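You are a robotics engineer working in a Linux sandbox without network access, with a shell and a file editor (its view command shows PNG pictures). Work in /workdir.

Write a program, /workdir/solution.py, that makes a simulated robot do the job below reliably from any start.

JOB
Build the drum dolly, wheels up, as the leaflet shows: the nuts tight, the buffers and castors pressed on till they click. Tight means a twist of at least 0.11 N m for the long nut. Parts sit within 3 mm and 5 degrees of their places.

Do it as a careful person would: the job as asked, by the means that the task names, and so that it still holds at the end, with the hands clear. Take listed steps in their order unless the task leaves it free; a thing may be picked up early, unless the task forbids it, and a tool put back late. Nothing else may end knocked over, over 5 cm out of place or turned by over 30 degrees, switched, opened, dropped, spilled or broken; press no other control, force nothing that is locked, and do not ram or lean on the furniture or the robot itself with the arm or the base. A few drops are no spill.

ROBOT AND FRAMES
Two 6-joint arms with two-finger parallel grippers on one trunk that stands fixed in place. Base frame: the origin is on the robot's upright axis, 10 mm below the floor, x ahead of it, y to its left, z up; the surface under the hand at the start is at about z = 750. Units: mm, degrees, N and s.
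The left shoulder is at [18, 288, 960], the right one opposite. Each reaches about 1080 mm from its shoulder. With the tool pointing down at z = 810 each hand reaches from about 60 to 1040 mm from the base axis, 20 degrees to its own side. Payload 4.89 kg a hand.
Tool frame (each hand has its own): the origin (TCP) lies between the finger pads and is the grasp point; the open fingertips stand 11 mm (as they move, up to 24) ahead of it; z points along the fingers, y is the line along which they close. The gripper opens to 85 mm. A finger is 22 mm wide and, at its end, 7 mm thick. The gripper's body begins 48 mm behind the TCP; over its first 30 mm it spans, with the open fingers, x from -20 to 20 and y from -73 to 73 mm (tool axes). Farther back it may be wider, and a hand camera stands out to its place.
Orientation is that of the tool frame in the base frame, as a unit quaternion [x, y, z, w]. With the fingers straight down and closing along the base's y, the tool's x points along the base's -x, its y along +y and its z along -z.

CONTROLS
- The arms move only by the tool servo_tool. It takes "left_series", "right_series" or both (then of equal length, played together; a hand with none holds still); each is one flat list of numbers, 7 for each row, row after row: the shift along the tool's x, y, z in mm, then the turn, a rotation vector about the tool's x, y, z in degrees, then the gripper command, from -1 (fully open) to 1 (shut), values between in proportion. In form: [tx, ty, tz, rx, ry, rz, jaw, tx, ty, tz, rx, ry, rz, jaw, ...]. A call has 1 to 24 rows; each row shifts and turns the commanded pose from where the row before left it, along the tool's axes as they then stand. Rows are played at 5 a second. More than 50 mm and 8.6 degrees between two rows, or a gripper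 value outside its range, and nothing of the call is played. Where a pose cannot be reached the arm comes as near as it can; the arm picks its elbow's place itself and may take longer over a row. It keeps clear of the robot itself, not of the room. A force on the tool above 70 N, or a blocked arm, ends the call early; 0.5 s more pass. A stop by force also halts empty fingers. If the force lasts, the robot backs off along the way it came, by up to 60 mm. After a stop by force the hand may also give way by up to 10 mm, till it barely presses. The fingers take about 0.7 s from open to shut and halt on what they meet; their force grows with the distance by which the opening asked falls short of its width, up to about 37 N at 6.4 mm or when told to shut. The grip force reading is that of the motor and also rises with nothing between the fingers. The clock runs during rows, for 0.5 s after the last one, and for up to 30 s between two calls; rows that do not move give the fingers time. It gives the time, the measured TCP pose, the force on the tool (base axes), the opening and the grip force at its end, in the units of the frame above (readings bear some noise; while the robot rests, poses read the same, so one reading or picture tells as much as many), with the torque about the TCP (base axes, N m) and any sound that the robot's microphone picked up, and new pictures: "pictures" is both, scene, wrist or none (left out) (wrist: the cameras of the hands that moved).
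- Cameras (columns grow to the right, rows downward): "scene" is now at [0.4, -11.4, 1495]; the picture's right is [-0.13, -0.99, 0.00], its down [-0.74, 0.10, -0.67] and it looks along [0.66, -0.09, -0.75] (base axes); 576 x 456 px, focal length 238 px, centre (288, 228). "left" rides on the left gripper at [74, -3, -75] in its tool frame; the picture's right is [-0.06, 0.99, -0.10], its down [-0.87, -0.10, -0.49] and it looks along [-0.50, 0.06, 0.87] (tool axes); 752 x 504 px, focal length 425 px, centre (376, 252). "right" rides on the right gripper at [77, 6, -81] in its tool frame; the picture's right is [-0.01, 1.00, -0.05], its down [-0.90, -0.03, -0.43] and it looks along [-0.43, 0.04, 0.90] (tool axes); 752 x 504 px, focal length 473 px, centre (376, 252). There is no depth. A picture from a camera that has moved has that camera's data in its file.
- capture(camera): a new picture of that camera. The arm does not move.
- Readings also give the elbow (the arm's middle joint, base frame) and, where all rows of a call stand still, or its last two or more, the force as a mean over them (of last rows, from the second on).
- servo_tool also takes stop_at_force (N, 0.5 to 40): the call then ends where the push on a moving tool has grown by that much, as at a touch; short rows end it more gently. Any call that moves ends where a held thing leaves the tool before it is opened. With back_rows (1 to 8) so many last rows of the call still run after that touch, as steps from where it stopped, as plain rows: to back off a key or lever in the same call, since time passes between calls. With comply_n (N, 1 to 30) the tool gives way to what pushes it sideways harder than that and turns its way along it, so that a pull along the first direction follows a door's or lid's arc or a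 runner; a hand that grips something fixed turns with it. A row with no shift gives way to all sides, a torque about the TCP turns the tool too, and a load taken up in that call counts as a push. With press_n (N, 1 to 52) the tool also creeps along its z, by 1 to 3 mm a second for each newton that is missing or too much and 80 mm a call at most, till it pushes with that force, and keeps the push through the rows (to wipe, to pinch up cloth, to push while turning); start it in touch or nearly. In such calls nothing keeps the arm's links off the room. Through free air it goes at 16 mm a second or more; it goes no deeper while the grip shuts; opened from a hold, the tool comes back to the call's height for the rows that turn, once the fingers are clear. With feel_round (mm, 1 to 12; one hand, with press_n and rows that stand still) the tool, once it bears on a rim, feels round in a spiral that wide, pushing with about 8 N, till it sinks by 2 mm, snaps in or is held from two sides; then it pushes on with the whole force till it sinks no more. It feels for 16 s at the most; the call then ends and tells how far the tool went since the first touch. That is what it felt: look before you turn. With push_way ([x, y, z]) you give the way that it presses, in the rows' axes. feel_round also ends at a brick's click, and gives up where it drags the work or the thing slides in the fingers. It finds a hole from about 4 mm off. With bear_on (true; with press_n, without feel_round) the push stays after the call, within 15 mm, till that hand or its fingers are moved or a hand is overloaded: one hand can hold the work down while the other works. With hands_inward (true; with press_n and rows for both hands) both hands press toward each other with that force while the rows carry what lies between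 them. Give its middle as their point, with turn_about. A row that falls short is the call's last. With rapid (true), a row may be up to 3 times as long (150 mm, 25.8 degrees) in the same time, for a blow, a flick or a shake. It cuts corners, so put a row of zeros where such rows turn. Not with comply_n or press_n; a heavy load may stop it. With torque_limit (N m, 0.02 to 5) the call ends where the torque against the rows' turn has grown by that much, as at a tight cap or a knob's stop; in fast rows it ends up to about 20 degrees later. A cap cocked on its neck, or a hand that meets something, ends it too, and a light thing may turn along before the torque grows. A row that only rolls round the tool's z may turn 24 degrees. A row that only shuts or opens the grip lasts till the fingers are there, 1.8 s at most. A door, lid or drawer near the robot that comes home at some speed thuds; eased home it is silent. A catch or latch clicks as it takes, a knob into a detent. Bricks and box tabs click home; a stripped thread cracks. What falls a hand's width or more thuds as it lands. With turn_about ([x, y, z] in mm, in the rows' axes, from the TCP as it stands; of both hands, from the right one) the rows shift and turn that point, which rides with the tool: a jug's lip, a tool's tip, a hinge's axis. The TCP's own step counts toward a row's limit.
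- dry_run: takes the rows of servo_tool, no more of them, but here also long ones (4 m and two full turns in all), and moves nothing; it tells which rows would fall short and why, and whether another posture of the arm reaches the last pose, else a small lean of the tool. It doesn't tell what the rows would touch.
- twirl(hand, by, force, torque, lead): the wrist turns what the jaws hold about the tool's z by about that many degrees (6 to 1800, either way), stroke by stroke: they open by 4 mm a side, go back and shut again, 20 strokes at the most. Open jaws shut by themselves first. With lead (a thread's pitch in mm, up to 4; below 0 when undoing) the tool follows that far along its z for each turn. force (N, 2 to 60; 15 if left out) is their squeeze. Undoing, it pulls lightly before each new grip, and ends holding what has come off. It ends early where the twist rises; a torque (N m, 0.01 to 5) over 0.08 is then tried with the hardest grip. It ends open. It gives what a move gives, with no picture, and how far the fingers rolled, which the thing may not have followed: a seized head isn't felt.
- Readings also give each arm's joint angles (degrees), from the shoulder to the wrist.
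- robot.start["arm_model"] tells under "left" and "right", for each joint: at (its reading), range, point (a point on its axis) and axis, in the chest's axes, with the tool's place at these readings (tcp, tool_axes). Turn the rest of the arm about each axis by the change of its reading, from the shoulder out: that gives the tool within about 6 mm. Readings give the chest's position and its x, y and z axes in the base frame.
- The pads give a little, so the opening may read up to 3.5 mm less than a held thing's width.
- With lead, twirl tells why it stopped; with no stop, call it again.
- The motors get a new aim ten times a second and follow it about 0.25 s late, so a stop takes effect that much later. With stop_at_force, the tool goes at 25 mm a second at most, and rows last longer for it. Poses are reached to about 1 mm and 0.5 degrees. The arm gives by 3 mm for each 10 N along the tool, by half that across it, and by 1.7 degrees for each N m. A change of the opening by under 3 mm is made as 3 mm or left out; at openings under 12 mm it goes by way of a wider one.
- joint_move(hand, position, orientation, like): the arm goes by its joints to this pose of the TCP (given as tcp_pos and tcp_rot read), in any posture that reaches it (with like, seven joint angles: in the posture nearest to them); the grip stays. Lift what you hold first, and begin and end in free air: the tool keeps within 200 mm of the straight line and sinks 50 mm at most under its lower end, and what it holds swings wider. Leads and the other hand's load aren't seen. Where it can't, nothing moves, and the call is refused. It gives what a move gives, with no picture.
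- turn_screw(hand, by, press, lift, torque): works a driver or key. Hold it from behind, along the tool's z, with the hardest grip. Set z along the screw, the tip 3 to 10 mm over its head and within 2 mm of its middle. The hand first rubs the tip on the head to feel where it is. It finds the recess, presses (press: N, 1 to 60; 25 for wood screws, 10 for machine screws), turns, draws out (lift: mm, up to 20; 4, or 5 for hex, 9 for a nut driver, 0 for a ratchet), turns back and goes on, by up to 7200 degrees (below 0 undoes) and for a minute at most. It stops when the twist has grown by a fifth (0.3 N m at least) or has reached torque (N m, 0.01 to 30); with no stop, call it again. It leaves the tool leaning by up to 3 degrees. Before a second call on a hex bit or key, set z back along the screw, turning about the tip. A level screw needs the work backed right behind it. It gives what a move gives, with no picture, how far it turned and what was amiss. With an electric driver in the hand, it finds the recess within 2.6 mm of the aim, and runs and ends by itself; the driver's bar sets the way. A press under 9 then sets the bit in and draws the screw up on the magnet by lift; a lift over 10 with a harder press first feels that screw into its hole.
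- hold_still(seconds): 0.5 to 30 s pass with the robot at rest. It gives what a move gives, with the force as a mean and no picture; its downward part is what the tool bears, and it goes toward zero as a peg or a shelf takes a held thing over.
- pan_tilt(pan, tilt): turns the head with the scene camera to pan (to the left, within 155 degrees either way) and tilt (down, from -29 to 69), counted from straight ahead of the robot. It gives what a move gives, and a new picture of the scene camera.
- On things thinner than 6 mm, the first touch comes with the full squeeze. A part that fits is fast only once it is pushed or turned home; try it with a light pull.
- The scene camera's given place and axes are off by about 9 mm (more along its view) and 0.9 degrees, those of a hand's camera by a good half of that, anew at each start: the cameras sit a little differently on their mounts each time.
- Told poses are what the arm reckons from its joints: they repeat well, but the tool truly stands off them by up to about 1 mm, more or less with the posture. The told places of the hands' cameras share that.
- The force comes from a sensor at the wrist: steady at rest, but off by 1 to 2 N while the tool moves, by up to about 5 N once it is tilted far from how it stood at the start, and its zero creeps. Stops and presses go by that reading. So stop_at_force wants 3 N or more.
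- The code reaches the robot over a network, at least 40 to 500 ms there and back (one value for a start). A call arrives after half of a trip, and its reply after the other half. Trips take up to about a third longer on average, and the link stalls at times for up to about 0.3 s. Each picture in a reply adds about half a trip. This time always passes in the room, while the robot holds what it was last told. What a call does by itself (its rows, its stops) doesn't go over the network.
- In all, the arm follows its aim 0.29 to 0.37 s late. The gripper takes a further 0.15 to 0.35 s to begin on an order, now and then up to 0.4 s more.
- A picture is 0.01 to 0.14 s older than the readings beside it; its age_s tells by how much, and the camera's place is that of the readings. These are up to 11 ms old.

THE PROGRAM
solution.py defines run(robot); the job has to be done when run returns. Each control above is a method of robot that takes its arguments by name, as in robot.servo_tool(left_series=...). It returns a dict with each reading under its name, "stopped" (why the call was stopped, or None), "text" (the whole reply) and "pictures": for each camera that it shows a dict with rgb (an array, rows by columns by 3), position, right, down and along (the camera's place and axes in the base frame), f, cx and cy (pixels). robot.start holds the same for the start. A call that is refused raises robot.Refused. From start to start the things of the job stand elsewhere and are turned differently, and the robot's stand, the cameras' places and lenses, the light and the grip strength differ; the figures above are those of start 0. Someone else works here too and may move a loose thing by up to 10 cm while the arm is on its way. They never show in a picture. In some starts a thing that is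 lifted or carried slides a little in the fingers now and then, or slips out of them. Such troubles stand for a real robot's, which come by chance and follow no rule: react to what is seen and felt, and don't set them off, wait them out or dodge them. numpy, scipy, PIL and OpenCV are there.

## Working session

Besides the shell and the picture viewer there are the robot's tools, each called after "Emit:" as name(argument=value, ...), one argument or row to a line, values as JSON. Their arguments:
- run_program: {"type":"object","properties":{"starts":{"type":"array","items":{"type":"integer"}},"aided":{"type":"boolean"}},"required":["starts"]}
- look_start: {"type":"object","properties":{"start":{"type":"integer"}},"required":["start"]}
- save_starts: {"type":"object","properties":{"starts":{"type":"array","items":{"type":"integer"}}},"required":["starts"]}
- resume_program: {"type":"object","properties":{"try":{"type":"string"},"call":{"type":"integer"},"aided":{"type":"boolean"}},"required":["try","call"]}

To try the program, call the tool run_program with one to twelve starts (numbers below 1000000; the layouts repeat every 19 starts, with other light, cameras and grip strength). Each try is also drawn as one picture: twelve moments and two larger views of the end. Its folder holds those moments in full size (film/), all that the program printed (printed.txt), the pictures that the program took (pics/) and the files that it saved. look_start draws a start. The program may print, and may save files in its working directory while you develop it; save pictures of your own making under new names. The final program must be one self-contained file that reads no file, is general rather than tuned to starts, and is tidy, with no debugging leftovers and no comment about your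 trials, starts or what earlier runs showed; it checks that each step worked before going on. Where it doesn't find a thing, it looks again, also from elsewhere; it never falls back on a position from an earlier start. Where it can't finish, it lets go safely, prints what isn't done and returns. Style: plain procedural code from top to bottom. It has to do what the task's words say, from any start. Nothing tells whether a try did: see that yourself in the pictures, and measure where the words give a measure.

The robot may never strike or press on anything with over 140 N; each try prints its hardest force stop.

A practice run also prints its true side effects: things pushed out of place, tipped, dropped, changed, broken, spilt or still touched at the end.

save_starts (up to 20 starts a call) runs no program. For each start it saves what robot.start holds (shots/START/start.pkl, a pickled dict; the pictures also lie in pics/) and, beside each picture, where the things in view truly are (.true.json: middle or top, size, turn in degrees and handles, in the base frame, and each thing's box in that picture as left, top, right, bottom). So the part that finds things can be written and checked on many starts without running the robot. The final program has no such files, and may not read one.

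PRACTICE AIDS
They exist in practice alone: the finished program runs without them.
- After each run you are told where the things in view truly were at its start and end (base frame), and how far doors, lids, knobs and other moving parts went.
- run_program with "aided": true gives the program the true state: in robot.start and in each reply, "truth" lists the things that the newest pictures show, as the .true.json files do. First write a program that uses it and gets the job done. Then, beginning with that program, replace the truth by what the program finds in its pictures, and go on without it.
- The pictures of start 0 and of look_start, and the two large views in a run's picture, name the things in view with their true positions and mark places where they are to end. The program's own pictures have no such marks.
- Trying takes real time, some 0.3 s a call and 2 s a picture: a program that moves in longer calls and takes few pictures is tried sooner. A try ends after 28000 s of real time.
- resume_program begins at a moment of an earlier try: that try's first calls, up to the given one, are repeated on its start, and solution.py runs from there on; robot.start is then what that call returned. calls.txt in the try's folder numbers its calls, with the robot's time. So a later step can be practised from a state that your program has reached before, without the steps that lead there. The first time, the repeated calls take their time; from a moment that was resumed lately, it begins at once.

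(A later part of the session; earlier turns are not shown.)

```bash
cd /workdir; for d in runs/021_*; do echo == $d; grep -h "TROUBLE\|END\|Error\|NUDGE\|NONE\|LOW ROUTE\|dolly is\|Not done\|thud\|passed its limit" $d/printed.txt | cut -c1-230; done
```

```text
== runs/021_start12
#369 t1108 !!! TROUBLE a nut is no longer where it was last fit 0.06 ['mount_one', 'advance', 'pick', 'aim_again']
The dolly is built.
#829 t2143 END troubles 1 real 2811
== runs/021_start16
#131 t263 !!! TROUBLE a leg is no longer where it was last fit 0.06 ['mount_one', 'advance', 'pick', 'aim_again']
#485 t1660 !!! TROUBLE the right hand was stopped: stopped in row 6 (right hand): the held thing left the tool; the commanded pose is now the measured one last fit 0.85 ['mount_one', 'advance', 'thread_on', 'travel', 'go', 'move']
#727 t2086 !!! TROUBLE a castor does not sit where it should last fit 0.52 ['mount_one', 'advance', 'fasten', 'check_seat']
#856 t2341 !!! TROUBLE the right hand was stopped: stopped in row 5 (right hand): the held thing left the tool; the commanded pose is now the measured one last fit 0.57 ['mount_one', 'advance', 'set_down', 'travel', 'go', 'move']
The dolly is built.
#1025 t2674 END troubles 4 real 3673
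== runs/021_start19
The dolly is built.
#789 t2534 END troubles 0 real 3581
== runs/021_start20
#137 t303 !!! TROUBLE the left hand was stopped: stopped in row 8 (left hand): the held thing left the tool; the commanded pose is now the measured one last fit 0.83 ['mount_one', 'advance', 'thread_on', 'travel', 'go', 'move']
#667 t1899 !!! TROUBLE the left hand was stopped: stopped in row 8 (left hand): the held thing left the tool; the commanded pose is now the measured one last fit 0.57 ['mount_one', 'advance', 'thread_on', 'travel', 'go', 'move']
#739 t2038 !!! TROUBLE the right hand was stopped: stopped in row 9 (right hand): the held thing left the tool; the commanded pose is now the measured one last fit 0.58 ['mount_one', 'advance', 'thread_on', 'travel', 'go', 'move']
The dolly is built.
#926 t2393 END troubles 3 real 3463
== runs/021_start22
#303 t775 !!! TROUBLE a nut slipped out of the jaws last fit 0.74 ['mount_one', 'advance', 'thread_on', 'measure_load']
#640 t1945 !!! TROUBLE a buffer does not sit where it should last fit 0.73 ['mount_one', 'advance', 'fasten', 'check_seat']
#701 t2054 !!! TROUBLE a buffer does not sit where it should last fit 0.75 ['mount_one', 'advance', 'fasten', 'check_seat']
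The dolly is built.
#931 t2471 END troubles 3 real 3456
== runs/021_start23
#298 t726 !!! TROUBLE the right hand was stopped: stopped in row 9 (right hand): the held thing left the tool; the commanded pose is now the measured one last fit 0.74 ['mount_one', 'advance', 'thread_on', 'travel', 'go', 'move']
#500 t1503 !!! TROUBLE a buffer is no longer where it was last fit 0.06 ['mount_one', 'advance', 'pick', 'aim_again']
The dolly is built.
#890 t2216 END troubles 2 real 2974
== runs/021_start24
#670 t1904 LOW ROUTE FAILED
The dolly is built.
#710 t1976 END troubles 0 real 2944
== runs/021_start25
The dolly is built.
#765 t2201 END troubles 0 real 3209
== runs/021_start26
      [632 servo_tool t=1855.4] {'stopped': 'stopped in row 3 (right hand): the force on the tool passed its limit at 70 N (the readings are from after the', 'heard': 'snap'}
The dolly is built.
#736 t2065 END troubles 0 real 2857
== runs/021_start28
#106 t227 !!! TROUBLE a leg is no longer where it was last fit 0.09 ['mount_one', 'advance', 'pick', 'aim_again']
#569 t1624 !!! TROUBLE the right hand was stopped: stopped in row 5 (right hand): the held thing left the tool; the commanded pose is now the measured one last fit 0.86 ['mount_one', 'advance', 'thread_on', 'travel', 'go', 'move']
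#746 t1942 LOW ROUTE FAILED
#782 t2018 !!! TROUBLE the right hand was stopped: stopped in row 21 (right hand): the held thing left the tool; the commanded pose is now the measured one last fit 0.66 ['mount_one', 'advance', 'set_down', 'travel', 'go', 'move']
#846 t2145 !!! TROUBLE there is no clear way for the right hand last fit 0.59 ['mount_one', 'advance', 'pick', 'travel', 'go']
#935 t2330 !!! TROUBLE the right hand was stopped: stopped in row 8 (right hand): the held thing left the tool; the commanded pose is now the measured one last fit 0.58 ['mount_one', 'advance', 'thread_on', 'travel', 'go', 'move']
#1037 t2534 !!! TROUBLE there is no clear way for the right hand last fit 0.59 ['mount_one', 'advance', 'pick', 'travel', 'go']
#1103 t2661 NUDGE ('right', array([539.7, -95.7, 767. ]), array([ 27.7, -16. ,   0. ]))
#1107 t2674 !!! TROUBLE a castor could not be taken from where it lay last fit 0.59 ['mount_one', 'advance']
#1175 t2810 !!! TROUBLE there is no clear way for the right hand last fit 0.71 ['mount_one', 'advance', 'pick', 'travel', 'go']
#1175 t2810 END troubles 8 real 3390
== runs/021_start31
#130 t248 !!! TROUBLE the left hand was stopped: stopped in row 24 (left hand): the held thing left the tool; the commanded pose is now the measured one last fit 0.77 ['mount_one', 'advance', 'thread_on', 'travel', 'go', 'move']
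#440 t1212 !!! TROUBLE the left hand was stopped: stopped in row 4 (left hand): the held thing left the tool; the commanded pose is now the measured one last fit 0.84 ['mount_one', 'advance', 'set_down', 'travel', 'go', 'move']
#755 t1932 !!! TROUBLE the right hand was stopped: stopped in row 11 (right hand): the held thing left the tool; the commanded pose is now the measured one last fit 0.62 ['mount_one', 'advance', 'thread_on', 'travel', 'go', 'move'
The dolly is built.
#969 t2338 END troubles 3 real 2999
== runs/021_start32
The dolly is built.
#731 t2266 END troubles 0 real 3175
```

```bash
cd /workdir; wc -l src/*.py; cat src/l_handle.py src/m_run.py
```

```text
   84 src/a_geom.py
  124 src/b_shapes.py
   12 src/c_things.py
  147 src/d_vision.py
  120 src/e_arm.py
  191 src/f_plan.py
  106 src/g_survey.py
   95 src/h_search.py
  168 src/i_bench.py
  247 src/j_parts.py
  210 src/k_grasp.py
  256 src/l_handle.py
  117 src/m_run.py
 1877 total
# ---------------------------------------------------------------- handling

def settle(hand, pose):
    """Moves to the pose, and corrects what the arm is left off sideways."""
    move(hand, pose, step=15)
    for _ in range(2):
        if length(tool(hand)[:2, 3] - pose[:2, 3]) > 0.5:
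            move(hand, pose)


def feel_to(hand, pose, force=7):
    """Moves slowly toward the pose till something is touched; returns how far from it the tool ends."""
    follow_path(hand, [pose], step=5, rest=1, stop_at_force=force)
    return length(tool(hand)[:3, 3] - pose[:3, 3])


def push_down(hand, force, seconds, **options):
    here = tool(hand)
    return play({hand: [here] * round(5 * seconds)}, press_n=force, push_way=(-here[2, :3]).tolist(), **options)


def grip(hand, pose, width):
    """Feels its way in to the pose and shuts the jaws on something of that width."""
    if feel_to(hand, pose) > 3:
        raise Trouble("the fingers met something on the way in")
    set_jaws(hand, 0)
    if abs(opening(hand) - width) > 4:
        raise Trouble(f"the jaws shut to {opening(hand):.0f} mm instead of {width:.0f} mm")


def let_go(hand, width):
    set_jaws(hand, width)
    world.loads[hand] = None
    move(hand, clear_of(tool(hand), 12), clear_of(tool(hand), 42), step=15, rest=0)


def held_pose(hand):
    return tool(hand) @ world.loads[hand].grip


def aim_again(hand, part, pose):
    """The tool pose, corrected by where this hand's own camera sees the part."""
    before = part.pose
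    seen = refit(part, [snap(hand)])
    change = part.pose @ inverse(before)
    if not seen or length(apply(change, middle(part)) - middle(part)) > 4:
        raise Trouble(f"a {part.kind} is no longer where it was")
    return change @ pose


def pick(part, plan):
    hand, pose = plan.hand, part.pose @ inverse(plan.grip)
    world.jaws[hand] = plan.openings[0]
    travel(hand, clear_of(pose, 40))
    pose = aim_again(hand, part, pose)
    move(hand, clear_of(pose, 28), step=15, rest=0)
    grip(hand, pose, plan.width)
    held = inverse(tool(hand)) @ part.pose
    world.loads[hand] = Record(part=part, grip=shifted(held, -apply(held, plan.point * part.scale)[1] * Y),
                               width=opening(hand), origin=part.pose)
    if feel_to(hand, shifted(tool(hand), 15 * Z), force=9) > 3:
        world.loads[hand] = None
        raise Trouble(f"a {part.kind} did not come up with the jaws")


def nudge(part):
    """Pushes a part that cannot be grasped where it lies a little way along."""
    plan = plan_nudge(part)
    if plan:
        hand, pose, shift = plan
        world.jaws[hand] = 0
        travel(hand, shifted(pose, 40 * Z))
        if feel_to(hand, pose, force=5) < 3:
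            feel_to(hand, shifted(pose, shift), force=5)
        move(hand, shifted(tool(hand), -shift / 8), shifted(tool(hand), 45 * Z - shift / 8), step=15)


def slid_guess(part, view, closing, way):
    """The held part as it best fits the view if it slid between the pads, as nearly along `way` as they allow."""
    way = unit(way - (way @ closing) * closing)
    return best_fit([new_part(part.kind, shifted(part.pose, by * way)) for by in (0, 4, 8)], [view], (0.2, 0.2, 3), 0,
                    start=2.5, axes=np.c_[np.cross(closing, way), closing, way])


def measure_load(hand, view):
    """Finds how the part now lies in the jaws; it counts as slid only where the picture plainly shows it lower."""
    load = world.loads[hand]
    part = load.part
    if opening(hand) < load.width / 2:
        raise Trouble(f"a {part.kind} slipped out of the jaws")
    part.pose = held_pose(hand)
    lain, sight = part.pose[:3, :3] @ load.origin[:3, :3].T, middle(part) - view.pose[:3, 3]
    seen = best_fit([new_part(part.kind, part.pose)], [view], (0.2, 0.2, 0), (0, 0, 0.5), start=1.2, axes=lain)
    slid = [slid_guess(seen, view, tool(hand)[:3, 1], down) for down in (-lain[:, 2], -Z) if angle(down, sight) > 22]
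    seen = max([seen] + [guess for guess in slid if guess.score > seen.score + 0.08], key=lambda guess: guess.score)
    if seen.score < FOUND[part.kind] * max(0.6, 0.92 - 0.15 * part.failures):
        raise Trouble(f"a {part.kind} no longer lies in the jaws as it was taken")
    part.pose, load.grip = seen.pose, inverse(tool(hand)) @ seen.pose


def set_down(hand, place, width):
    """Puts the held part on the bench at this place."""
    part = world.loads[hand].part
    travel(hand, shifted(place, 35 * Z) @ inverse(world.loads[hand].grip))
    feel_to(hand, shifted(tool(hand), -40 * Z), force=4)
    part.pose, part.flat = held_pose(hand), False
    let_go(hand, width)


def let_down(hand, place):
    """Lowers the held part with a light push; True if it then bears at the place.

    Where it misses the hole, it is lifted and tried a little aside, as dragging would swing it in the jaws.
    Where it sticks farther in, it is worked round.
    """
    kind, above, options = world.loads[hand].part.kind, tool(hand), {}
    asides = [radius * way for radius, step in ((1.8, 60), (3.8, 36)) for way in spokes(step, 360)]
    left, rounds = held_pose(hand)[2, 3] - place[2, 3], 0
    while left > -3 and asides and rounds < 3:
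        push_down(hand, 5 if kind == "washer" else 7, np.clip(1 + left / 8, 1.2, 4.8), **options)
        before, left, options = left, held_pose(hand)[2, 3] - place[2, 3], {}
        if kind == "washer" and left < 8 or abs(before - left) < 0.8 and abs(left) < 2.3:
            return True
        if left > ENTRY[kind] * world.scale - 2.5:
            move(hand, shifted(tool(hand), 4 * Z), shifted(above, asides.pop(0)))
        elif before - left < 0.8:
            rounds, options = rounds + 1, {"feel_round": 2}
    return False


def overlooks_seat(plan):
    """Whether the hand's camera will look down on the seat steeply enough to be sure of it, with the part over it."""
    eye = shifted(plan.goal.pose, plan.goal.rise * Z) @ inverse(plan.grip) @ world.cameras[plan.hand]
    return angle(eye[:3, 3] - plan.goal.pose[:3, 3], Z) < 50


def view_seat(kind, seat, hands=None):
    """Measures the seat anew from two sides, and returns those views."""
    spot = (2 * middle(new_part(kind, seat_pose(kind, seat))) + middle(world.pan)) / 3
    views = [look(spot, 210, hands=hands)]
    views.append(look(spot, 210, unlike=views, hands=hands))
    if not refit_seat(kind, seat, views):
        raise Trouble("the pan is no longer where it was")
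    return views


def thread_on(part, plan):
    """Takes the held part to its seat, and lets it down over the stud or pin, or into the socket."""
    hand, goal, kind = plan.hand, plan.goal, part.kind
    load, entry = world.loads[hand], ENTRY[kind] * world.scale
    travel(hand, shifted(goal.pose, goal.rise * Z) @ inverse(load.grip))
    for _ in range(2):
        view = snap(hand)
        measure_load(hand, view)
        if not refit_seat(kind, goal.seat, [view]) and overlooks_seat(plan):
            raise Trouble("the pan is no longer where it was")
        place = seat_pose(kind, goal.seat) @ frame(PROUD[kind] * Z, turn(Z, goal.yaw))
        if kind not in ("leg", "castor"):
            place[:3, :3] = aligning(part.pose[:3, 2], Z) @ part.pose[:3, :3]
        above = shifted(place, (entry + 2.5) * Z) @ inverse(load.grip)
        if hand_gap(above, load.width, obstacles(part)) < 2 or not reaches(hand, above):
            raise Trouble(f"a {kind} has slid too far in the jaws")
        settle(hand, above)
        if let_down(hand, place):
            measure_load(hand, snap(hand))
            part.pose, part.seat, part.flat = place, goal.seat, True
            let_go(hand, plan.openings[1])
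            return
        move(hand, above, shifted(above, 20 * Z), step=8)
    raise Trouble(f"a {kind} does not go on")


def check_seat(part, proud):
    """Looks whether the part stands on its seat, `proud` above home at the most, and updates its pose."""
    views = view_seat(part.kind, part.seat)
    home = seat_pose(part.kind, part.seat)
    turns = range(0, 60, 15) if part.kind == "nut" else [0]
    seen = best_fit([new_part(part.kind, frame(home[:3, 3] + height * Z, part.pose[:3, :3] @ turn(Z, yaw)))
                     for yaw in turns for height in np.arange(proud, -0.5, -3.6)],
                    views, 3, (1, 1, 10), others=obstacles(part))
    off = seen.pose[:3, 3] - home[:3, 3]
    if seen.score < 0.75 * FOUND[part.kind] or length(off[:2]) > 2.8 or not -2.5 < off[2] < proud + 2.5:
        raise Trouble(f"a {part.kind} does not sit where it should")
    part.pose = frame(home[:3, 3] + [*off[:2], np.clip(off[2], 0, proud)], turn(Z, heading(seen.pose[:, 0])))


def from_the_top(part, point, yaws, width, swing=0):
    """A hand and its pose, fingers down, their tips at the point; it must be able to swing round the part's axis."""
    centre = part.pose[:3, 3]
    for hand, yaw in product(by_nearness(point), sorted(map(wrap, yaws), key=lambda yaw: abs(yaw + swing / 2))):
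        pose = frame(point + fingertip(0) * Z, pointing(yaw))
        poses = [frame(centre, turn(Z, by)) @ frame(-centre) @ pose for by in np.linspace(0, swing, 2 + int(abs(swing) / 10))]
        if all(hand_gap(p, width, obstacles(part)) > 1 and reaches(hand, p) for p in poses + [shifted(pose, 45 * Z)]):
            world.jaws[hand] = width
            travel(hand, shifted(pose, 40 * Z))
            return hand, pose
    raise Trouble(f"no hand can get at a {part.kind} from above")


def tighten(nut):
    hand, pose = from_the_top(nut, middle(nut) - 7 * Z, heading(nut.pose[:, 0]) + np.arange(0, 360, 60), 32)
    grip(hand, aim_again(hand, nut, pose), 18 * nut.scale)
    for _ in range(5):
        reply = call("twirl", hand=hand, by=1800, lead=1.25 * nut.scale, torque=0.2)
        if reply["stopped"]:
            break
    let_go(hand, 32)
    if "twist" not in str(reply["stopped"]):
        raise Trouble(f"a nut did not come tight: {reply['stopped']}")


def swivel(castor):
    """Turns a castor in its socket till the wheel trails outward, as the leaflet shows."""
    for _ in range(4):
        swing = wrap(heading(seat_pose("castor", castor.seat)[:, 0]) - heading(castor.pose[:, 0]))
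        if abs(swing) < 2.2:
            return
        swing, centre = np.clip(swing, -120, 120), castor.pose[:3, 3]
        hand, pose = from_the_top(castor, from_shape(castor, WHEEL) - 8 * Z,
                                  heading(castor.pose[:, 0]) + np.array([0, 180]), 38, swing)
        grip(hand, aim_again(hand, castor, pose), 23.1 * castor.scale)
        swings = [frame(centre, turn(Z, by)) @ frame(-centre) for by in np.linspace(0, swing, 2 + int(abs(swing) / 6))]
        move(hand, *[by @ tool(hand) for by in swings[1:]])
        castor.pose = swings[-1] @ castor.pose
        let_go(hand, 38)
        check_seat(castor, PROUD["castor"])
    raise Trouble("a castor does not turn in its socket")


def press_home(part):
    """Presses on the part's top with the shut fingers, harder and harder, till it clicks."""
    top = from_shape(part, WHEEL + 20 * Z if part.kind == "castor" else BUFFER_TOP * Z)
    hand, pose = from_the_top(part, top, heading(part.pose[:, 0]) + np.arange(0, 360, 90), 0)
    move(hand, shifted(aim_again(hand, part, pose), 6 * Z), step=15, rest=0)
    heard = world.clicks
    for force in (12, 24, 36, 46, 52, 52):
        if world.clicks == heard:
            push_down(hand, force, 1)
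    move(hand, shifted(tool(hand), 40 * Z), step=15, rest=0)
    if not world.clicks:
        raise Trouble(f"a {part.kind} did not click")


def fasten(part):
    check_seat(part, PROUD[part.kind])
    if part.kind == "nut":
        tighten(part)
    if part.kind == "castor":
        swivel(part)
    if part.kind in ("buffer", "castor"):
        press_home(part)
    if PROUD[part.kind]:
        check_seat(part, 0)
    part.done, world.clicks = True, 0


# ---------------------------------------------------------------- the job

# After so many setbacks in a row, with no part mounted between them, the program gives up.
PATIENCE = 10


def undone(kind):
    return 4 - sum(part.kind == kind and part.done for part in world.parts)


def next_part(kind):
    """One that waits on its seat, else the one that gave least trouble, lies on top and is nearest."""
    parts = [part for part in world.parts if part.kind == kind and not part.done]
    if not parts:
        raise Trouble(f"a {kind} is nowhere to be seen")
    return min(parts, key=lambda part: (part.seat is None, part.failures, length(middle(part)[:2]) - 30 * middle(part)[2]))


def advance(part):
    """Takes a part to its seat and fastens it or, where that cannot be done in one go, brings it a step nearer."""
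    if part.seat is None:
        inspect(part)
        if part.failures % 3 == 2:
            nudge(part)
            raise Trouble(f"a {part.kind} could not be taken from where it lay")
        plan = plan_move(part)
        if not plan:
            part.failures += 1
            return
        if plan.goal.seat is None:
            pick(part, plan)
            set_down(plan.hand, plan.goal.pose, plan.openings[1])
            return
        if not overlooks_seat(plan):
            view_seat(part.kind, plan.goal.seat, [plan.hand])
        pick(part, plan)
        thread_on(part, plan)
    fasten(part)


def put_back(hand):
    """Lays what the hand holds where it came from or, failing that, right under the hand."""
    load = world.loads[hand]
    try:
        set_down(hand, load.origin, opening(hand) + 10)
    except Trouble:
        if world.loads[hand]:
            feel_to(hand, shifted(tool(hand), -hand_height(tool(hand), opening(hand)) * Z), force=4)
            let_go(hand, opening(hand) + 10)


def clear_hands():
    """Lays down whatever a hand still holds, and takes both hands away, the one that is out first."""
    for hand in sorted(HANDS, key=lambda hand: -length(tool(hand)[:3, 3] - rest_pose(hand)[:3, 3])):
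        set_jaws(hand, world.jaws[hand])
        if world.loads[hand] and opening(hand) > 3:
            put_back(hand)
        elif hand_height(tool(hand), 85) < 120:
            let_go(hand, max(world.jaws[hand], opening(hand) + 8))
        world.loads[hand] = None
        try:
            park(hand)
        except Trouble:
            inward = unit((world.arms[hand].points[0] - tool(hand)[:3, 3]) * [1, 1, 0])
            move(hand, shifted(tool(hand), 50 * Z), shifted(tool(hand), 180 * Z + 120 * inward), step=20)
            call("joint_move", hand=hand, position=rest_pose(hand)[:3, 3].tolist(), orientation=[0, 1, 0, 0],
                 like=joints_for(hand, rest_pose(hand)).tolist())
        set_jaws(hand, 85)


def look_round(kind, setbacks):
    """Finds everything anew: after a setback from other spots, after several with less strict eyes."""
    if world.bench:
        clear_hands()
    views = survey_views(afresh=setbacks > 0)
    if not any(part.done for part in world.parts):
        learn_bench(views)
    take_stock(views, kind, leniency=max(0.8, 1 - 0.05 * max(0, setbacks - 1)))


def mount_one(kind):
    """Works till one more part of the kind is fast on the pan; False if that does not succeed."""
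    left, setbacks = undone(kind), 0
    while undone(kind) == left and setbacks < PATIENCE:
        part = None
        try:
            if world.unsure:
                look_round(kind, setbacks)
                world.unsure = False
            part = next_part(kind)
            advance(part)
        except (Trouble, ValueError, IndexError) as trouble:  # the latter two: pictures that show nothing to fit
            print(f"Setback: {trouble}")
            world.unsure, setbacks = True, setbacks + 1
            if part:
                part.failures += 1
    return undone(kind) < left


def run(robot):
    world.robot, world.reading, world.clicks, world.dice = robot, robot.start, 0, np.random.default_rng(0)
    world.arms = {hand: read_arm(robot.start, hand) for hand in HANDS}
    world.jaws, world.loads = dict.fromkeys(HANDS, 85), dict.fromkeys(HANDS)
    world.mounts, world.parts, world.woodwork = dict.fromkeys(HANDS, np.eye(4)), [], []
    world.bench, world.unsure = None, True
    for kind in ORDER:
        while undone(kind) and mount_one(kind):
            print(f"A {kind} is on.")
        if undone(kind):
            break
    try:
        if world.bench:
            clear_hands()
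    except Trouble as trouble:
        print(f"The hands could not be taken away: {trouble}")
    left = [f"{undone(kind)} of the {kind}s" for kind in ORDER if undone(kind)]
    print(f"Not done: {', '.join(left)}." if left else "The dolly is built.")
```

```bash
cd /workdir; cat src/a_geom.py src/b_shapes.py src/c_things.py src/e_arm.py src/f_plan.py
```

```text
"""Builds the drum dolly: legs, washers, long nuts, buffers and castors, in the leaflet's order.

Things are found by fitting edge models to the pictures of the hand cameras. Poses are 4 x 4
matrices in the base frame; units are mm, degrees and N.
"""
from functools import lru_cache
from itertools import product
from types import SimpleNamespace as Record

import cv2
import numpy as np
from numpy.lib.stride_tricks import sliding_window_view
from scipy.optimize import least_squares
from scipy.spatial import ConvexHull
from scipy.spatial.transform import Rotation

HANDS = ("left", "right")
SIDE = {"left": 1, "right": -1}
OTHER = {"left": "right", "right": "left"}
X, Y, Z = np.eye(3)

# All that the program has learnt about the robot and the bench.
world = Record()


# ---------------------------------------------------------------- geometry

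def unit(v):
    return v / np.maximum(np.linalg.norm(v, axis=-1, keepdims=True), 1e-9)


def length(v):
    return float(np.linalg.norm(v))


def turn(axis, degrees):
    return Rotation.from_rotvec(np.asarray(axis, float) * degrees, degrees=True).as_matrix()


def frame(position=(0, 0, 0), axes=np.eye(3)):
    pose = np.eye(4)
    pose[:3, :3], pose[:3, 3] = axes, position
    return pose


def inverse(pose):
    return frame(-pose[:3, 3] @ pose[:3, :3], pose[:3, :3].T)


def apply(pose, points):
    return np.asarray(points, float) @ pose[:3, :3].T + pose[:3, 3]


def shifted(pose, by):
    return frame(pose[:3, 3] + by, pose[:3, :3])


def turn_between(a, b):
    """Rotation vector, in a's axes, that takes a's orientation to b's."""
    return Rotation.from_matrix(a[:3, :3].T @ b[:3, :3]).as_rotvec(degrees=True)


def angle(a, b):
    return float(np.degrees(np.arccos(np.clip(unit(a) @ unit(b), -1, 1))))


def aligning(a, b):
    """The smallest rotation that takes direction a to direction b."""
    return turn(unit(np.cross(a, b)), angle(a, b))


def heading(v):
    return float(np.degrees(np.arctan2(v[1], v[0])))


def wrap(degrees, period=360):
    return (degrees + period / 2) % period - period / 2


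def pointing(yaw=0, pitch=0, roll=0):
    """Tool axes: fingers down, the camera facing `yaw`, the fingers leaning that way by `pitch`."""
    return turn(Z, yaw) @ turn(Y, -pitch) @ turn(X, roll) @ np.diag([-1.0, 1, -1])


# ---------------------------------------------------------------- shapes
# A shape is a union of convex solids. Its edge table has one row per piece of edge:
# point, direction, the normals of the two faces, whether it is a crease, and its length.

def solid(corners):
    hull = ConvexHull(corners)
    rows = []
    for face, (triangle, neighbours) in enumerate(zip(hull.simplices, hull.neighbors)):
        for k, other in enumerate(neighbours):
            n1, n2 = hull.equations[face, :3], hull.equations[other, :3]
            if other < face or n1 @ n2 > 0.9999:
                continue
            a, b = corners[triangle[k - 1]], corners[triangle[k - 2]]
            span = length(b - a)
            count = int(np.ceil(span / (2.5 + span / 40)))
            for t in (np.arange(count) + 0.5) / count:
                rows.append([*(a + t * (b - a)), *(b - a) / span, *n1, *n2, n1 @ n2 < 0.75, span / count])
    middle = (corners.min(0) + corners.max(0)) / 2
    return Record(edges=np.array(rows), planes=np.unique(hull.equations.round(4), axis=0), corners=corners,
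                  middle=middle, radius=np.linalg.norm(corners - middle, axis=1).max())


def box(xs, ys, zs):
    return solid(np.array(list(product(xs, ys, zs)), float))


def turned(profile, at=(0, 0, 0), axes=np.eye(3), sides=20):
    """A solid of revolution from (radius, height) pairs."""
    around = np.arange(sides) * 2 * np.pi / sides
    return solid(apply(frame(at, axes), [(r * np.cos(a), r * np.sin(a), z) for r, z in profile for a in around]))


def ring(radius, at, normal=Z, sides=16):
    """The edge of a hole in a face."""
    across = unit(np.cross(normal, [0.6, 0.5, 0.4]))
    spokes = [turn(normal, 360 * k / sides) @ across for k in range(sides)]
    return np.array([[*(at + radius * s), *np.cross(normal, s), *normal, *normal, 1, 2 * np.pi * radius / sides]
                     for s in spokes])


def union(solids, rings=(), fillers=()):
    """Fillers close hollows that can be seen through but that no finger fits into."""
    corners = np.vstack([s.corners for s in solids])
    middle = (corners.min(0) + corners.max(0)) / 2
    return Record(solids=solids, bulk=[*solids, *fillers], edges=np.vstack([s.edges for s in solids] + list(rings)),
                  corners=corners, middle=middle, radius=np.linalg.norm(corners - middle, axis=1).max())


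FINGER = union([solid(np.array([(x, y, z) for x in (-12, 12) for y, z in ((-1, 1), (8, 1), (14, -8), (15, -38), (-1, -38))],
                               float)), box((-20, 20), (-2, 36), (-70, -36))])


# The kit's proportions. All its parts share one scale, which is measured on the pan.
PAN_TOP, STUD_TOP, PIN_TOP, RIM_PIN_TOP = 28.0, 60.0, 40.0, 41.0
LEG_TOP, SOCKET_TOP, SOCKET_AT = 16.3, 24.0, 48.0
WASHER_TOP, NUT_HALF, BUFFER_TOP, STEM = 3.0, 14.0, 20.5, 19.6
WHEEL = np.array([11.5, 0, 33.9])


def on_pan(radius, degrees, height=0.0):
    return turn(Z, degrees) @ [radius, 0, height]


def pan_shape():
    solids = [turned([(140.5, 0), (139, PAN_TOP - 1.8), (131, PAN_TOP)], sides=90)]
    for quarter in range(0, 360, 90):
        for radius, top, bevel, at in ((3.9, STUD_TOP, 0.8, on_pan(72, quarter + 45)),
                                       (3.0, PIN_TOP, 1.3, on_pan(40, quarter + 45)),
                                       (3.9, RIM_PIN_TOP, 1.5, on_pan(122.2, quarter))):
            solids.append(turned([(radius, PAN_TOP), (radius, top - bevel), (radius - bevel, top)], at, sides=12))
    return union(solids)


def leg_shape():
    """The origin is under the stud's hole; x points to the socket."""
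    return union([box((-45.6, 63.6), (-12.8, 12.8), (0, LEG_TOP)),
                  turned([(11.7, LEG_TOP), (11.7, SOCKET_TOP)], (SOCKET_AT, 0, 0))],
                 [ring(3.6, [-32, 0, LEG_TOP]), ring(4.6, [0, 0, LEG_TOP]), ring(5.4, [SOCKET_AT, 0, SOCKET_TOP]),
                  ring(3.6, [-32, 0, 0], -Z), ring(4.6, [0, 0, 0], -Z)])


def nut_shape():
    """The origin is its middle; only the lower end is open."""
    return union([turned([(9.8, 0.8 - NUT_HALF), (9.8, NUT_HALF - 0.8)], sides=6)], [ring(4.2, -NUT_HALF * Z, -Z)])


def castor_shape():
    """The origin is under the collar, on the stem's axis; the wheel trails toward x."""
    fork = [(-11.8, 9), (11.8, 9), (19, 30.9), (15.2, 39.9), (10.5, 40.9), (4.2, 38.7)]
    tyre = [(radius, side * half) for radius, half in ((16.7, 8.7), (19.1, 7.7), (20.1, 5.3)) for side in (-1, 1)]
    solids = [turned([(3, -STEM), (4.4, 2 - STEM), (5, 4 - STEM), (5, 0)], sides=12),
              turned([(12, 0), (14, 2), (14, 6.5), (12.5, 9)]), turned(tyre, WHEEL, turn(X, 90), 28)]
    rings = []
    for side in (-1, 1):
        solids.append(solid(np.array([(x, side * y, z) for x, z in fork for y in (10.2, 11.7)])))
        rings += [ring(12.5, WHEEL + side * 9 * Y, side * Y, 24), ring(3.9, WHEEL + side * 12 * Y, side * Y, 10)]
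    return union(solids, rings, [solid(np.vstack([plate.corners for plate in solids[-2:]]))])


def leaflet_shape():
    """It leans back from the origin; its printed rules count as edges."""
    slope, face = np.array([0.485, 0, 1]), unit(np.array([-1, 0, 0.485]))
    rules = [[*(slope * h + y * Y), *unit(slope), *face, *face, 1, 8] for y in (-99, 0, 99) for h in range(14, 240, 8)]
    rules += [[*(slope * 126 + y * Y), *Y, *face, *face, 1, 8] for y in range(-196, 197, 8)]
    side = [(2, 0), (2, 4), (131, 270), (140, 270), (160, 4), (160, 0)]
    return union([solid(np.array([(x, y, z) for x, z in side for y in (-205, 205)], float))], [np.array(rules)])


SHAPES = {
    "leaflet": leaflet_shape(),
    "block": union([box((-117, 117), (-25.5, 25.5), (0, 26))], [ring(6, [x, 0, 26]) for x in (-89, -29.7, 29.7, 89)]),
    "strip": union([box((-110, 110), (-21, 21), (0, 7.5))]
                   + [box((x - 6.6, x + 6.6), (-18.8, 18.8), (7.5, 16.5)) for x in (-84, -28, 28, 84)]),
    "pan": pan_shape(), "leg": leg_shape(), "nut": nut_shape(), "castor": castor_shape(),
    "washer": union([turned([(13.1, 0), (13.1, WASHER_TOP)])], [ring(4.7, WASHER_TOP * Z)]),
    "buffer": union([turned([(21.3, 0), (22, 15.7), (21, 19.2), (10, BUFFER_TOP)], sides=32)], [ring(4.5, 0 * Z, -Z)]),
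}


def new_part(kind, pose, scale=None):
    return Record(kind=kind, shape=SHAPES[kind], pose=pose, scale=scale or world.scale,
                  flat=True, seat=None, done=False, failures=0, moves=0)


def to_shape(thing, points):
    return (points - thing.pose[:3, 3]) @ thing.pose[:3, :3] / thing.scale


def from_shape(thing, points):
    return apply(thing.pose, np.asarray(points, float) * thing.scale)


def middle(thing):
    return from_shape(thing, thing.shape.middle)


# ---------------------------------------------------------------- the arms

class Trouble(Exception):
    """A step did not go as planned; the caller looks again and tries anew."""


def call(control, **arguments):
    try:
        reply = getattr(world.robot, control)(**arguments)
    except world.robot.Refused as refusal:
        raise Trouble(f"{control} was refused: {refusal}") from None
    if "left_tcp_pos" in reply:
        world.reading = reply
    world.clicks += any(sound in str(reply.get("heard")) for sound in ("snap", "click"))
    return reply


def tool(hand):
    reading = world.reading
    return frame(reading[hand + "_tcp_pos"], Rotation.from_quat(reading[hand + "_tcp_rot"]).as_matrix())


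def opening(hand):
    return world.reading[hand + "_width"]


def joint_angles(hand):
    return np.array(world.reading[hand + "_joint angles"])


def fingertip(width):
    """How far the fingertips stand ahead of the TCP at this opening."""
    return min(24.0, np.sqrt(57.2 ** 2 - (min(width, 85) / 2 - 5) ** 2) - 32.2)


def read_arm(start, hand):
    model = start["arm_model"][hand]
    chest = frame(start["chest position"], np.array(start["chest axes"]).T)
    axes = unit(np.array(model["axis"]) @ chest[:3, :3].T)
    return Record(at=np.array(model["at"]), limits=np.array(model["range"]), points=apply(chest, model["point"]),
                  axes=axes, tool=chest @ frame(model["tcp"], np.array(model["tool_axes"]).T))


def forward(arm, angles):
    """The tool's pose, and a point on and the direction of each joint's axis."""
    turns = Rotation.from_rotvec(arm.axes * (angles - arm.at)[:, None], degrees=True).as_matrix()
    axes, origin, points, directions = np.eye(3), np.zeros(3), [], []
    for point, axis, rotation in zip(arm.points, arm.axes, turns):
        points.append(origin + axes @ point)
        directions.append(axes @ axis)
        axes = axes @ rotation
        origin = points[-1] - axes @ point
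    return frame(origin, axes) @ arm.tool, np.array(points), np.array(directions)


def joints_for(hand, pose, angles=None):
    """Joint angles, elbow up, that give this pose with room to spare; None if there are none."""
    arm = world.arms[hand]
    follow = angles is not None
    angles = np.array(angles if follow else arm.at, float)
    for _ in range(40):
        now, points, directions = forward(arm, angles)
        error = np.r_[pose[:3, 3] - now[:3, 3], 300 * np.radians(now[:3, :3] @ turn_between(now, pose))]
        if length(error) < 0.5:
            if not follow:
                angles[6] = wrap(angles[6])
            spare = np.array([5, 3, -1, 14, 5, 5, 6]) * (0.5 if follow else 1)
            inside = np.all((angles > arm.limits[:, 0] + spare) & (angles < arm.limits[:, 1] - spare))
            return angles if inside and 20 < angles[5] < 160 else None
        jacobian = np.c_[np.cross(directions, now[:3, 3] - points), 300 * directions]
        step = np.degrees(jacobian @ np.linalg.solve(jacobian.T @ jacobian + 100 * np.eye(6), error))
        angles += step * min(1, 25 / np.abs(step).max())
        angles[3] = max(angles[3], 4)
    return None


def between(a, b, t):
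    return frame(a[:3, 3] + t * (b[:3, 3] - a[:3, 3]), a[:3, :3] @ turn(turn_between(a, b), t))


def line(a, b, step=45.0, count=1):
    """Poses from a to b, without a, each one row of the servo from the last."""
    count = int(np.ceil(max(count, length(b[:3, 3] - a[:3, 3]) / step, length(turn_between(a, b)) / 8.2)))
    return [between(a, b, (k + 1) / count) for k in range(count)]


def play(paths, **options):
    """Moves each hand along its poses, one row each; the lists are equally long."""
    rows = {}
    for hand, path in paths.items():
        jaw = float(np.clip(1 - world.jaws[hand] / 42.5, -1, 1))
        rows[hand] = [[*(inverse(a) @ b)[:3, 3].round(3), *turn_between(a, b).round(3), jaw]
                      for a, b in zip([tool(hand), *path], path)]
    for first in range(0, max(map(len, rows.values())), 24):
        reply = call("servo_tool", **options, **{hand + "_series": np.ravel(series[first:first + 24]).tolist()
                                                 for hand, series in rows.items()})
        if reply["stopped"]:
            break
    return reply


def follow_path(hand, waypoints, step=45.0, rest=2, **options):
    path = [tool(hand)]
    for pose in waypoints:
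        path += line(path[-1], pose, step)
    return play({hand: path[1:] + path[-1:] * rest}, **options)


def move(hand, *waypoints, step=45.0, rest=2):
    """A move through free air, which nothing should stop."""
    reply = follow_path(hand, waypoints, step, rest)
    if reply["stopped"]:
        raise Trouble(f"the {hand} hand was stopped: {reply['stopped']}")


def set_jaws(hand, width):
    world.jaws[hand] = width
    return play({hand: [tool(hand)] * 2})


# ---------------------------------------------------------------- keeping clear

ARM_RADIUS = 72.0


@lru_cache
def hand_balls(width):
    """Balls (x, y, z, radius) in the tool's frame that cover the hand at this opening."""
    tip, half = fingertip(width), width / 2
    finger = [(x, half + y, tip - back, 0) for back, thick in ((0, 7), (5, 10), (10, 13), (18, 14), (26, 14), (34, 14))
              for x in (-11, -5.5, 0, 5.5, 11) for y in (0, thick)]
    finger += [(x, half + 8, tip - 46, 9) for x in (-11, 0, 11)]
    finger += [(0, half + 23, tip - 50, 12), (0, half / 2 + 42, -52, 15), (0, 60, -74, 16), (0, 16, -68, 22)]
    body = [(0, 0, z, 42) for z in (-120, -150, -180, -210, -242, -272)]
    body += [(-40, 0, -103, 27), (82, 0, -98, 26), (55, 0, -115, 12)]
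    return np.vstack([finger, np.array(finger) * [1, -1, 1, 1], body])


def gap_to(points, things, radii=0.0):
    """The smallest distance from the points, or balls round them, to the things; it errs low, and is 50 at most."""
    points = np.atleast_2d(points)
    gap, radii = 50.0, np.broadcast_to(radii, len(points))
    for thing in things:
        local = to_shape(thing, points)
        for body in [thing.shape, *thing.shape.bulk]:
            near = (np.linalg.norm(local - body.middle, axis=1) - body.radius) * thing.scale - radii < gap
            if body is thing.shape:
                if not near.any():
                    break
            elif near.any():
                heights = (local[near] @ body.planes[:, :3].T + body.planes[:, 3]).max(1)
                gap = min(gap, np.min(heights * thing.scale - radii[near]))
    return gap


def obstacles(*but):
    return [thing for thing in (world.wall, world.leaflet, world.pan, *world.woodwork, *world.parts)
            if not any(thing is b for b in but)]


def hand_gap(pose, width, things):
    """The hand's distance from the things; its bulky parts get a margin."""
    balls = hand_balls(round(width))
    return gap_to(apply(pose, balls[:, :3]), things, balls[:, 3] * 1.15)


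def hand_height(pose, width):
    balls = hand_balls(round(width))
    return np.min(balls[:, :3] @ pose[2, :3] - balls[:, 3] * 1.15) + pose[2, 3] - world.table


def arm_gap(hand, angles, things):
    joints = forward(world.arms[hand], angles)[1]
    points = np.array([joints[5], joints[4], *np.linspace(joints[4], joints[3], 6)[1:]])
    return min(gap_to(points, things, ARM_RADIUS), points[:, 2].min() - ARM_RADIUS - world.table)


def reaches(hand, pose):
    angles = joints_for(hand, pose)
    return angles is not None and arm_gap(hand, angles, obstacles()) > 0


def load_points(hand, pose):
    load = world.loads[hand]
    return apply(pose @ load.grip, load.part.shape.edges[::3, :3] * world.scale)


def room_for(hand, pose, but=()):
    """How far the hand at this pose, and what it holds, are from the bench and the things on it."""
    load, width = world.loads[hand], max(opening(hand), world.jaws[hand])
    things = obstacles(load.part if load else None, *but)
    gap = min(hand_gap(pose, width, things), hand_height(pose, width))
    if load:
        points = load_points(hand, pose)
        gap = min(gap, gap_to(points, things), points[:, 2].min() - world.table)
    return gap


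def crossing(hand, start, end, final, step, bow):
    """Poses between two spots, bowed toward the robot; the hand turns as it would while its joints go to `final`."""
    angles = joint_angles(hand)
    count = int(np.ceil(max((length(end - start) + bow) / step, np.abs(final - angles).max() / min(7, step / 4), 1)))
    return [frame(start + t * (end - start) - bow * np.sin(np.pi * t) * X,
                  forward(world.arms[hand], angles + t * (final - angles))[0][:3, :3])
            for t in np.arange(1, count) / count]


def high_route(hand, goal, final, height, drawn_in):
    """Up, across at this height over the bench and down, the upper corners drawn toward the shoulder."""
    corners = []
    for pose in (tool(hand), goal):
        outward = (pose[:3, 3] - world.arms[hand].points[0]) * [1, 1, 0]
        back = np.clip(length(outward) - 600, 0, drawn_in)
        corners.append(shifted(pose, max(0, world.table + height - pose[2, 3]) * Z - back * unit(outward)))
    return [corners[0], *crossing(hand, corners[0][:3, 3], corners[1][:3, 3], final, 44, drawn_in / 3), corners[1], goal]


def round_leaflet(spot):
    """Spots that lead from one beside the leaflet to the bench in front of it, beginning with that one."""
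    x, y, z = to_shape(world.leaflet, spot)
    if x < 0 or abs(y) < 180:
        return [spot]
    y = np.sign(y) * max(abs(y), 270)
    return [spot, *from_shape(world.leaflet, [[x, y, z], [-30, y, z]])]


def low_route(hand, goal, final, bow):
    """For a load: round the leaflet, in from the bench's edge and slowly across, no higher than things demand."""
    start, corners = tool(hand), world.bench.shape.corners[:, :2]
    outward, inward = round_leaflet(start[:3, 3]), round_leaflet(goal[:3, 3])[::-1]
    local = to_shape(world.bench, outward[-1])
    local[:2] = np.clip(local[:2], corners.min(0) + 100, corners.max(0) - 100)
    poses, heights = [start], []
    for spot in [*outward[1:], from_shape(world.bench, local)]:
        poses += line(poses[-1], frame(spot, start[:3, :3]), 20)
    poses += crossing(hand, poses[-1][:3, 3], inward[0], final, 20, bow) + [frame(inward[0], goal[:3, :3])]
    for spot in inward[1:]:
        poses += line(poses[-1], frame(spot, goal[:3, :3]), 20)
    for pose in poses:
        pose = shifted(pose, (world.table + 30 - load_points(hand, pose)[:, 2].min()) * Z)
        while room_for(hand, pose, (world.leaflet, world.wall)) < 19 + bow / 10:
            pose = shifted(pose, 8 * Z)
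        heights.append(pose[2, 3])
    heights[0], heights[-1] = max(heights[0], start[2, 3]), max(heights[-1], goal[2, 3])
    apart = abs(np.arange(len(poses)) - np.arange(len(poses))[:, None])
    heights = np.max(heights - 15 * np.maximum(apart - 1, 0), 1)
    poses = [shifted(pose, (height - pose[2, 3]) * Z) for pose, height in zip(poses, heights)]
    return [*line(start, poses[0], 15), *poses[1:], *line(poses[-1], goal, 15)]


def clear_path(hand, waypoints):
    """The way through the waypoints, row by row; None if the arm cannot follow it or comes too near to something."""
    path = [tool(hand)]
    for pose in waypoints:
        if not np.allclose(pose, path[-1]):
            path += line(path[-1], pose)
    angles, ends = joint_angles(hand), [(pose[:2, 3], room_for(hand, pose)) for pose in (path[0], path[-1])]
    for before, pose in zip(path, path[1:]):
        angles = joints_for(hand, pose, angles)
        if angles is None or arm_gap(hand, angles, obstacles()) < -8:
            return None
        for probe in (between(before, pose, 0.5), pose):
            if room_for(hand, probe) < min(15, *(gap - 2 + 0.1 * length(probe[:2, 3] - at) for at, gap in ends)):
                return None
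    return path[1:] or path


def find_route(hand, goal):
    final = joints_for(hand, goal)
    if final is None:
        return None
    path = None
    for bow in (0, 30, 70, 120) if world.loads[hand] else ():
        path = path or clear_path(hand, low_route(hand, goal, final, bow))
    for height, drawn_in in ((0, 0), (120, 0), (170, 0), (120, 60), (170, 120), (230, 200), (320, 300)):
        path = path or clear_path(hand, high_route(hand, goal, final, height, drawn_in))
    return path


def rest_pose(hand):
    return frame((430, SIDE[hand] * 480, world.table + 260), pointing())


def go(hand, goal):
    path = find_route(hand, goal)
    if not path:
        raise Trouble(f"there is no clear way for the {hand} hand")
    for waypoints in (path, [goal]):
        move(hand, *waypoints)
        if length(tool(hand)[:3, 3] - goal[:3, 3]) < 5 and length(turn_between(tool(hand), goal)) < 2:
            return
    raise Trouble(f"the {hand} hand fell short of its goal")


def park(hand):
    if length(tool(hand)[:3, 3] - rest_pose(hand)[:3, 3]) > 30:
        go(hand, rest_pose(hand))


def travel(hand, goal):
    """Takes the hand to the goal by a clear way, once the other hand is out of it."""
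    park(OTHER[hand])
    go(hand, goal)


def by_nearness(spot):
    """Both hands, the handier one for this spot first; the one that is already out has a head start."""
    return sorted(HANDS, key=lambda hand: length(spot - world.arms[hand].points[0])
                  - 120 * (length(tool(hand)[:3, 3] - rest_pose(hand)[:3, 3]) > 30))
```

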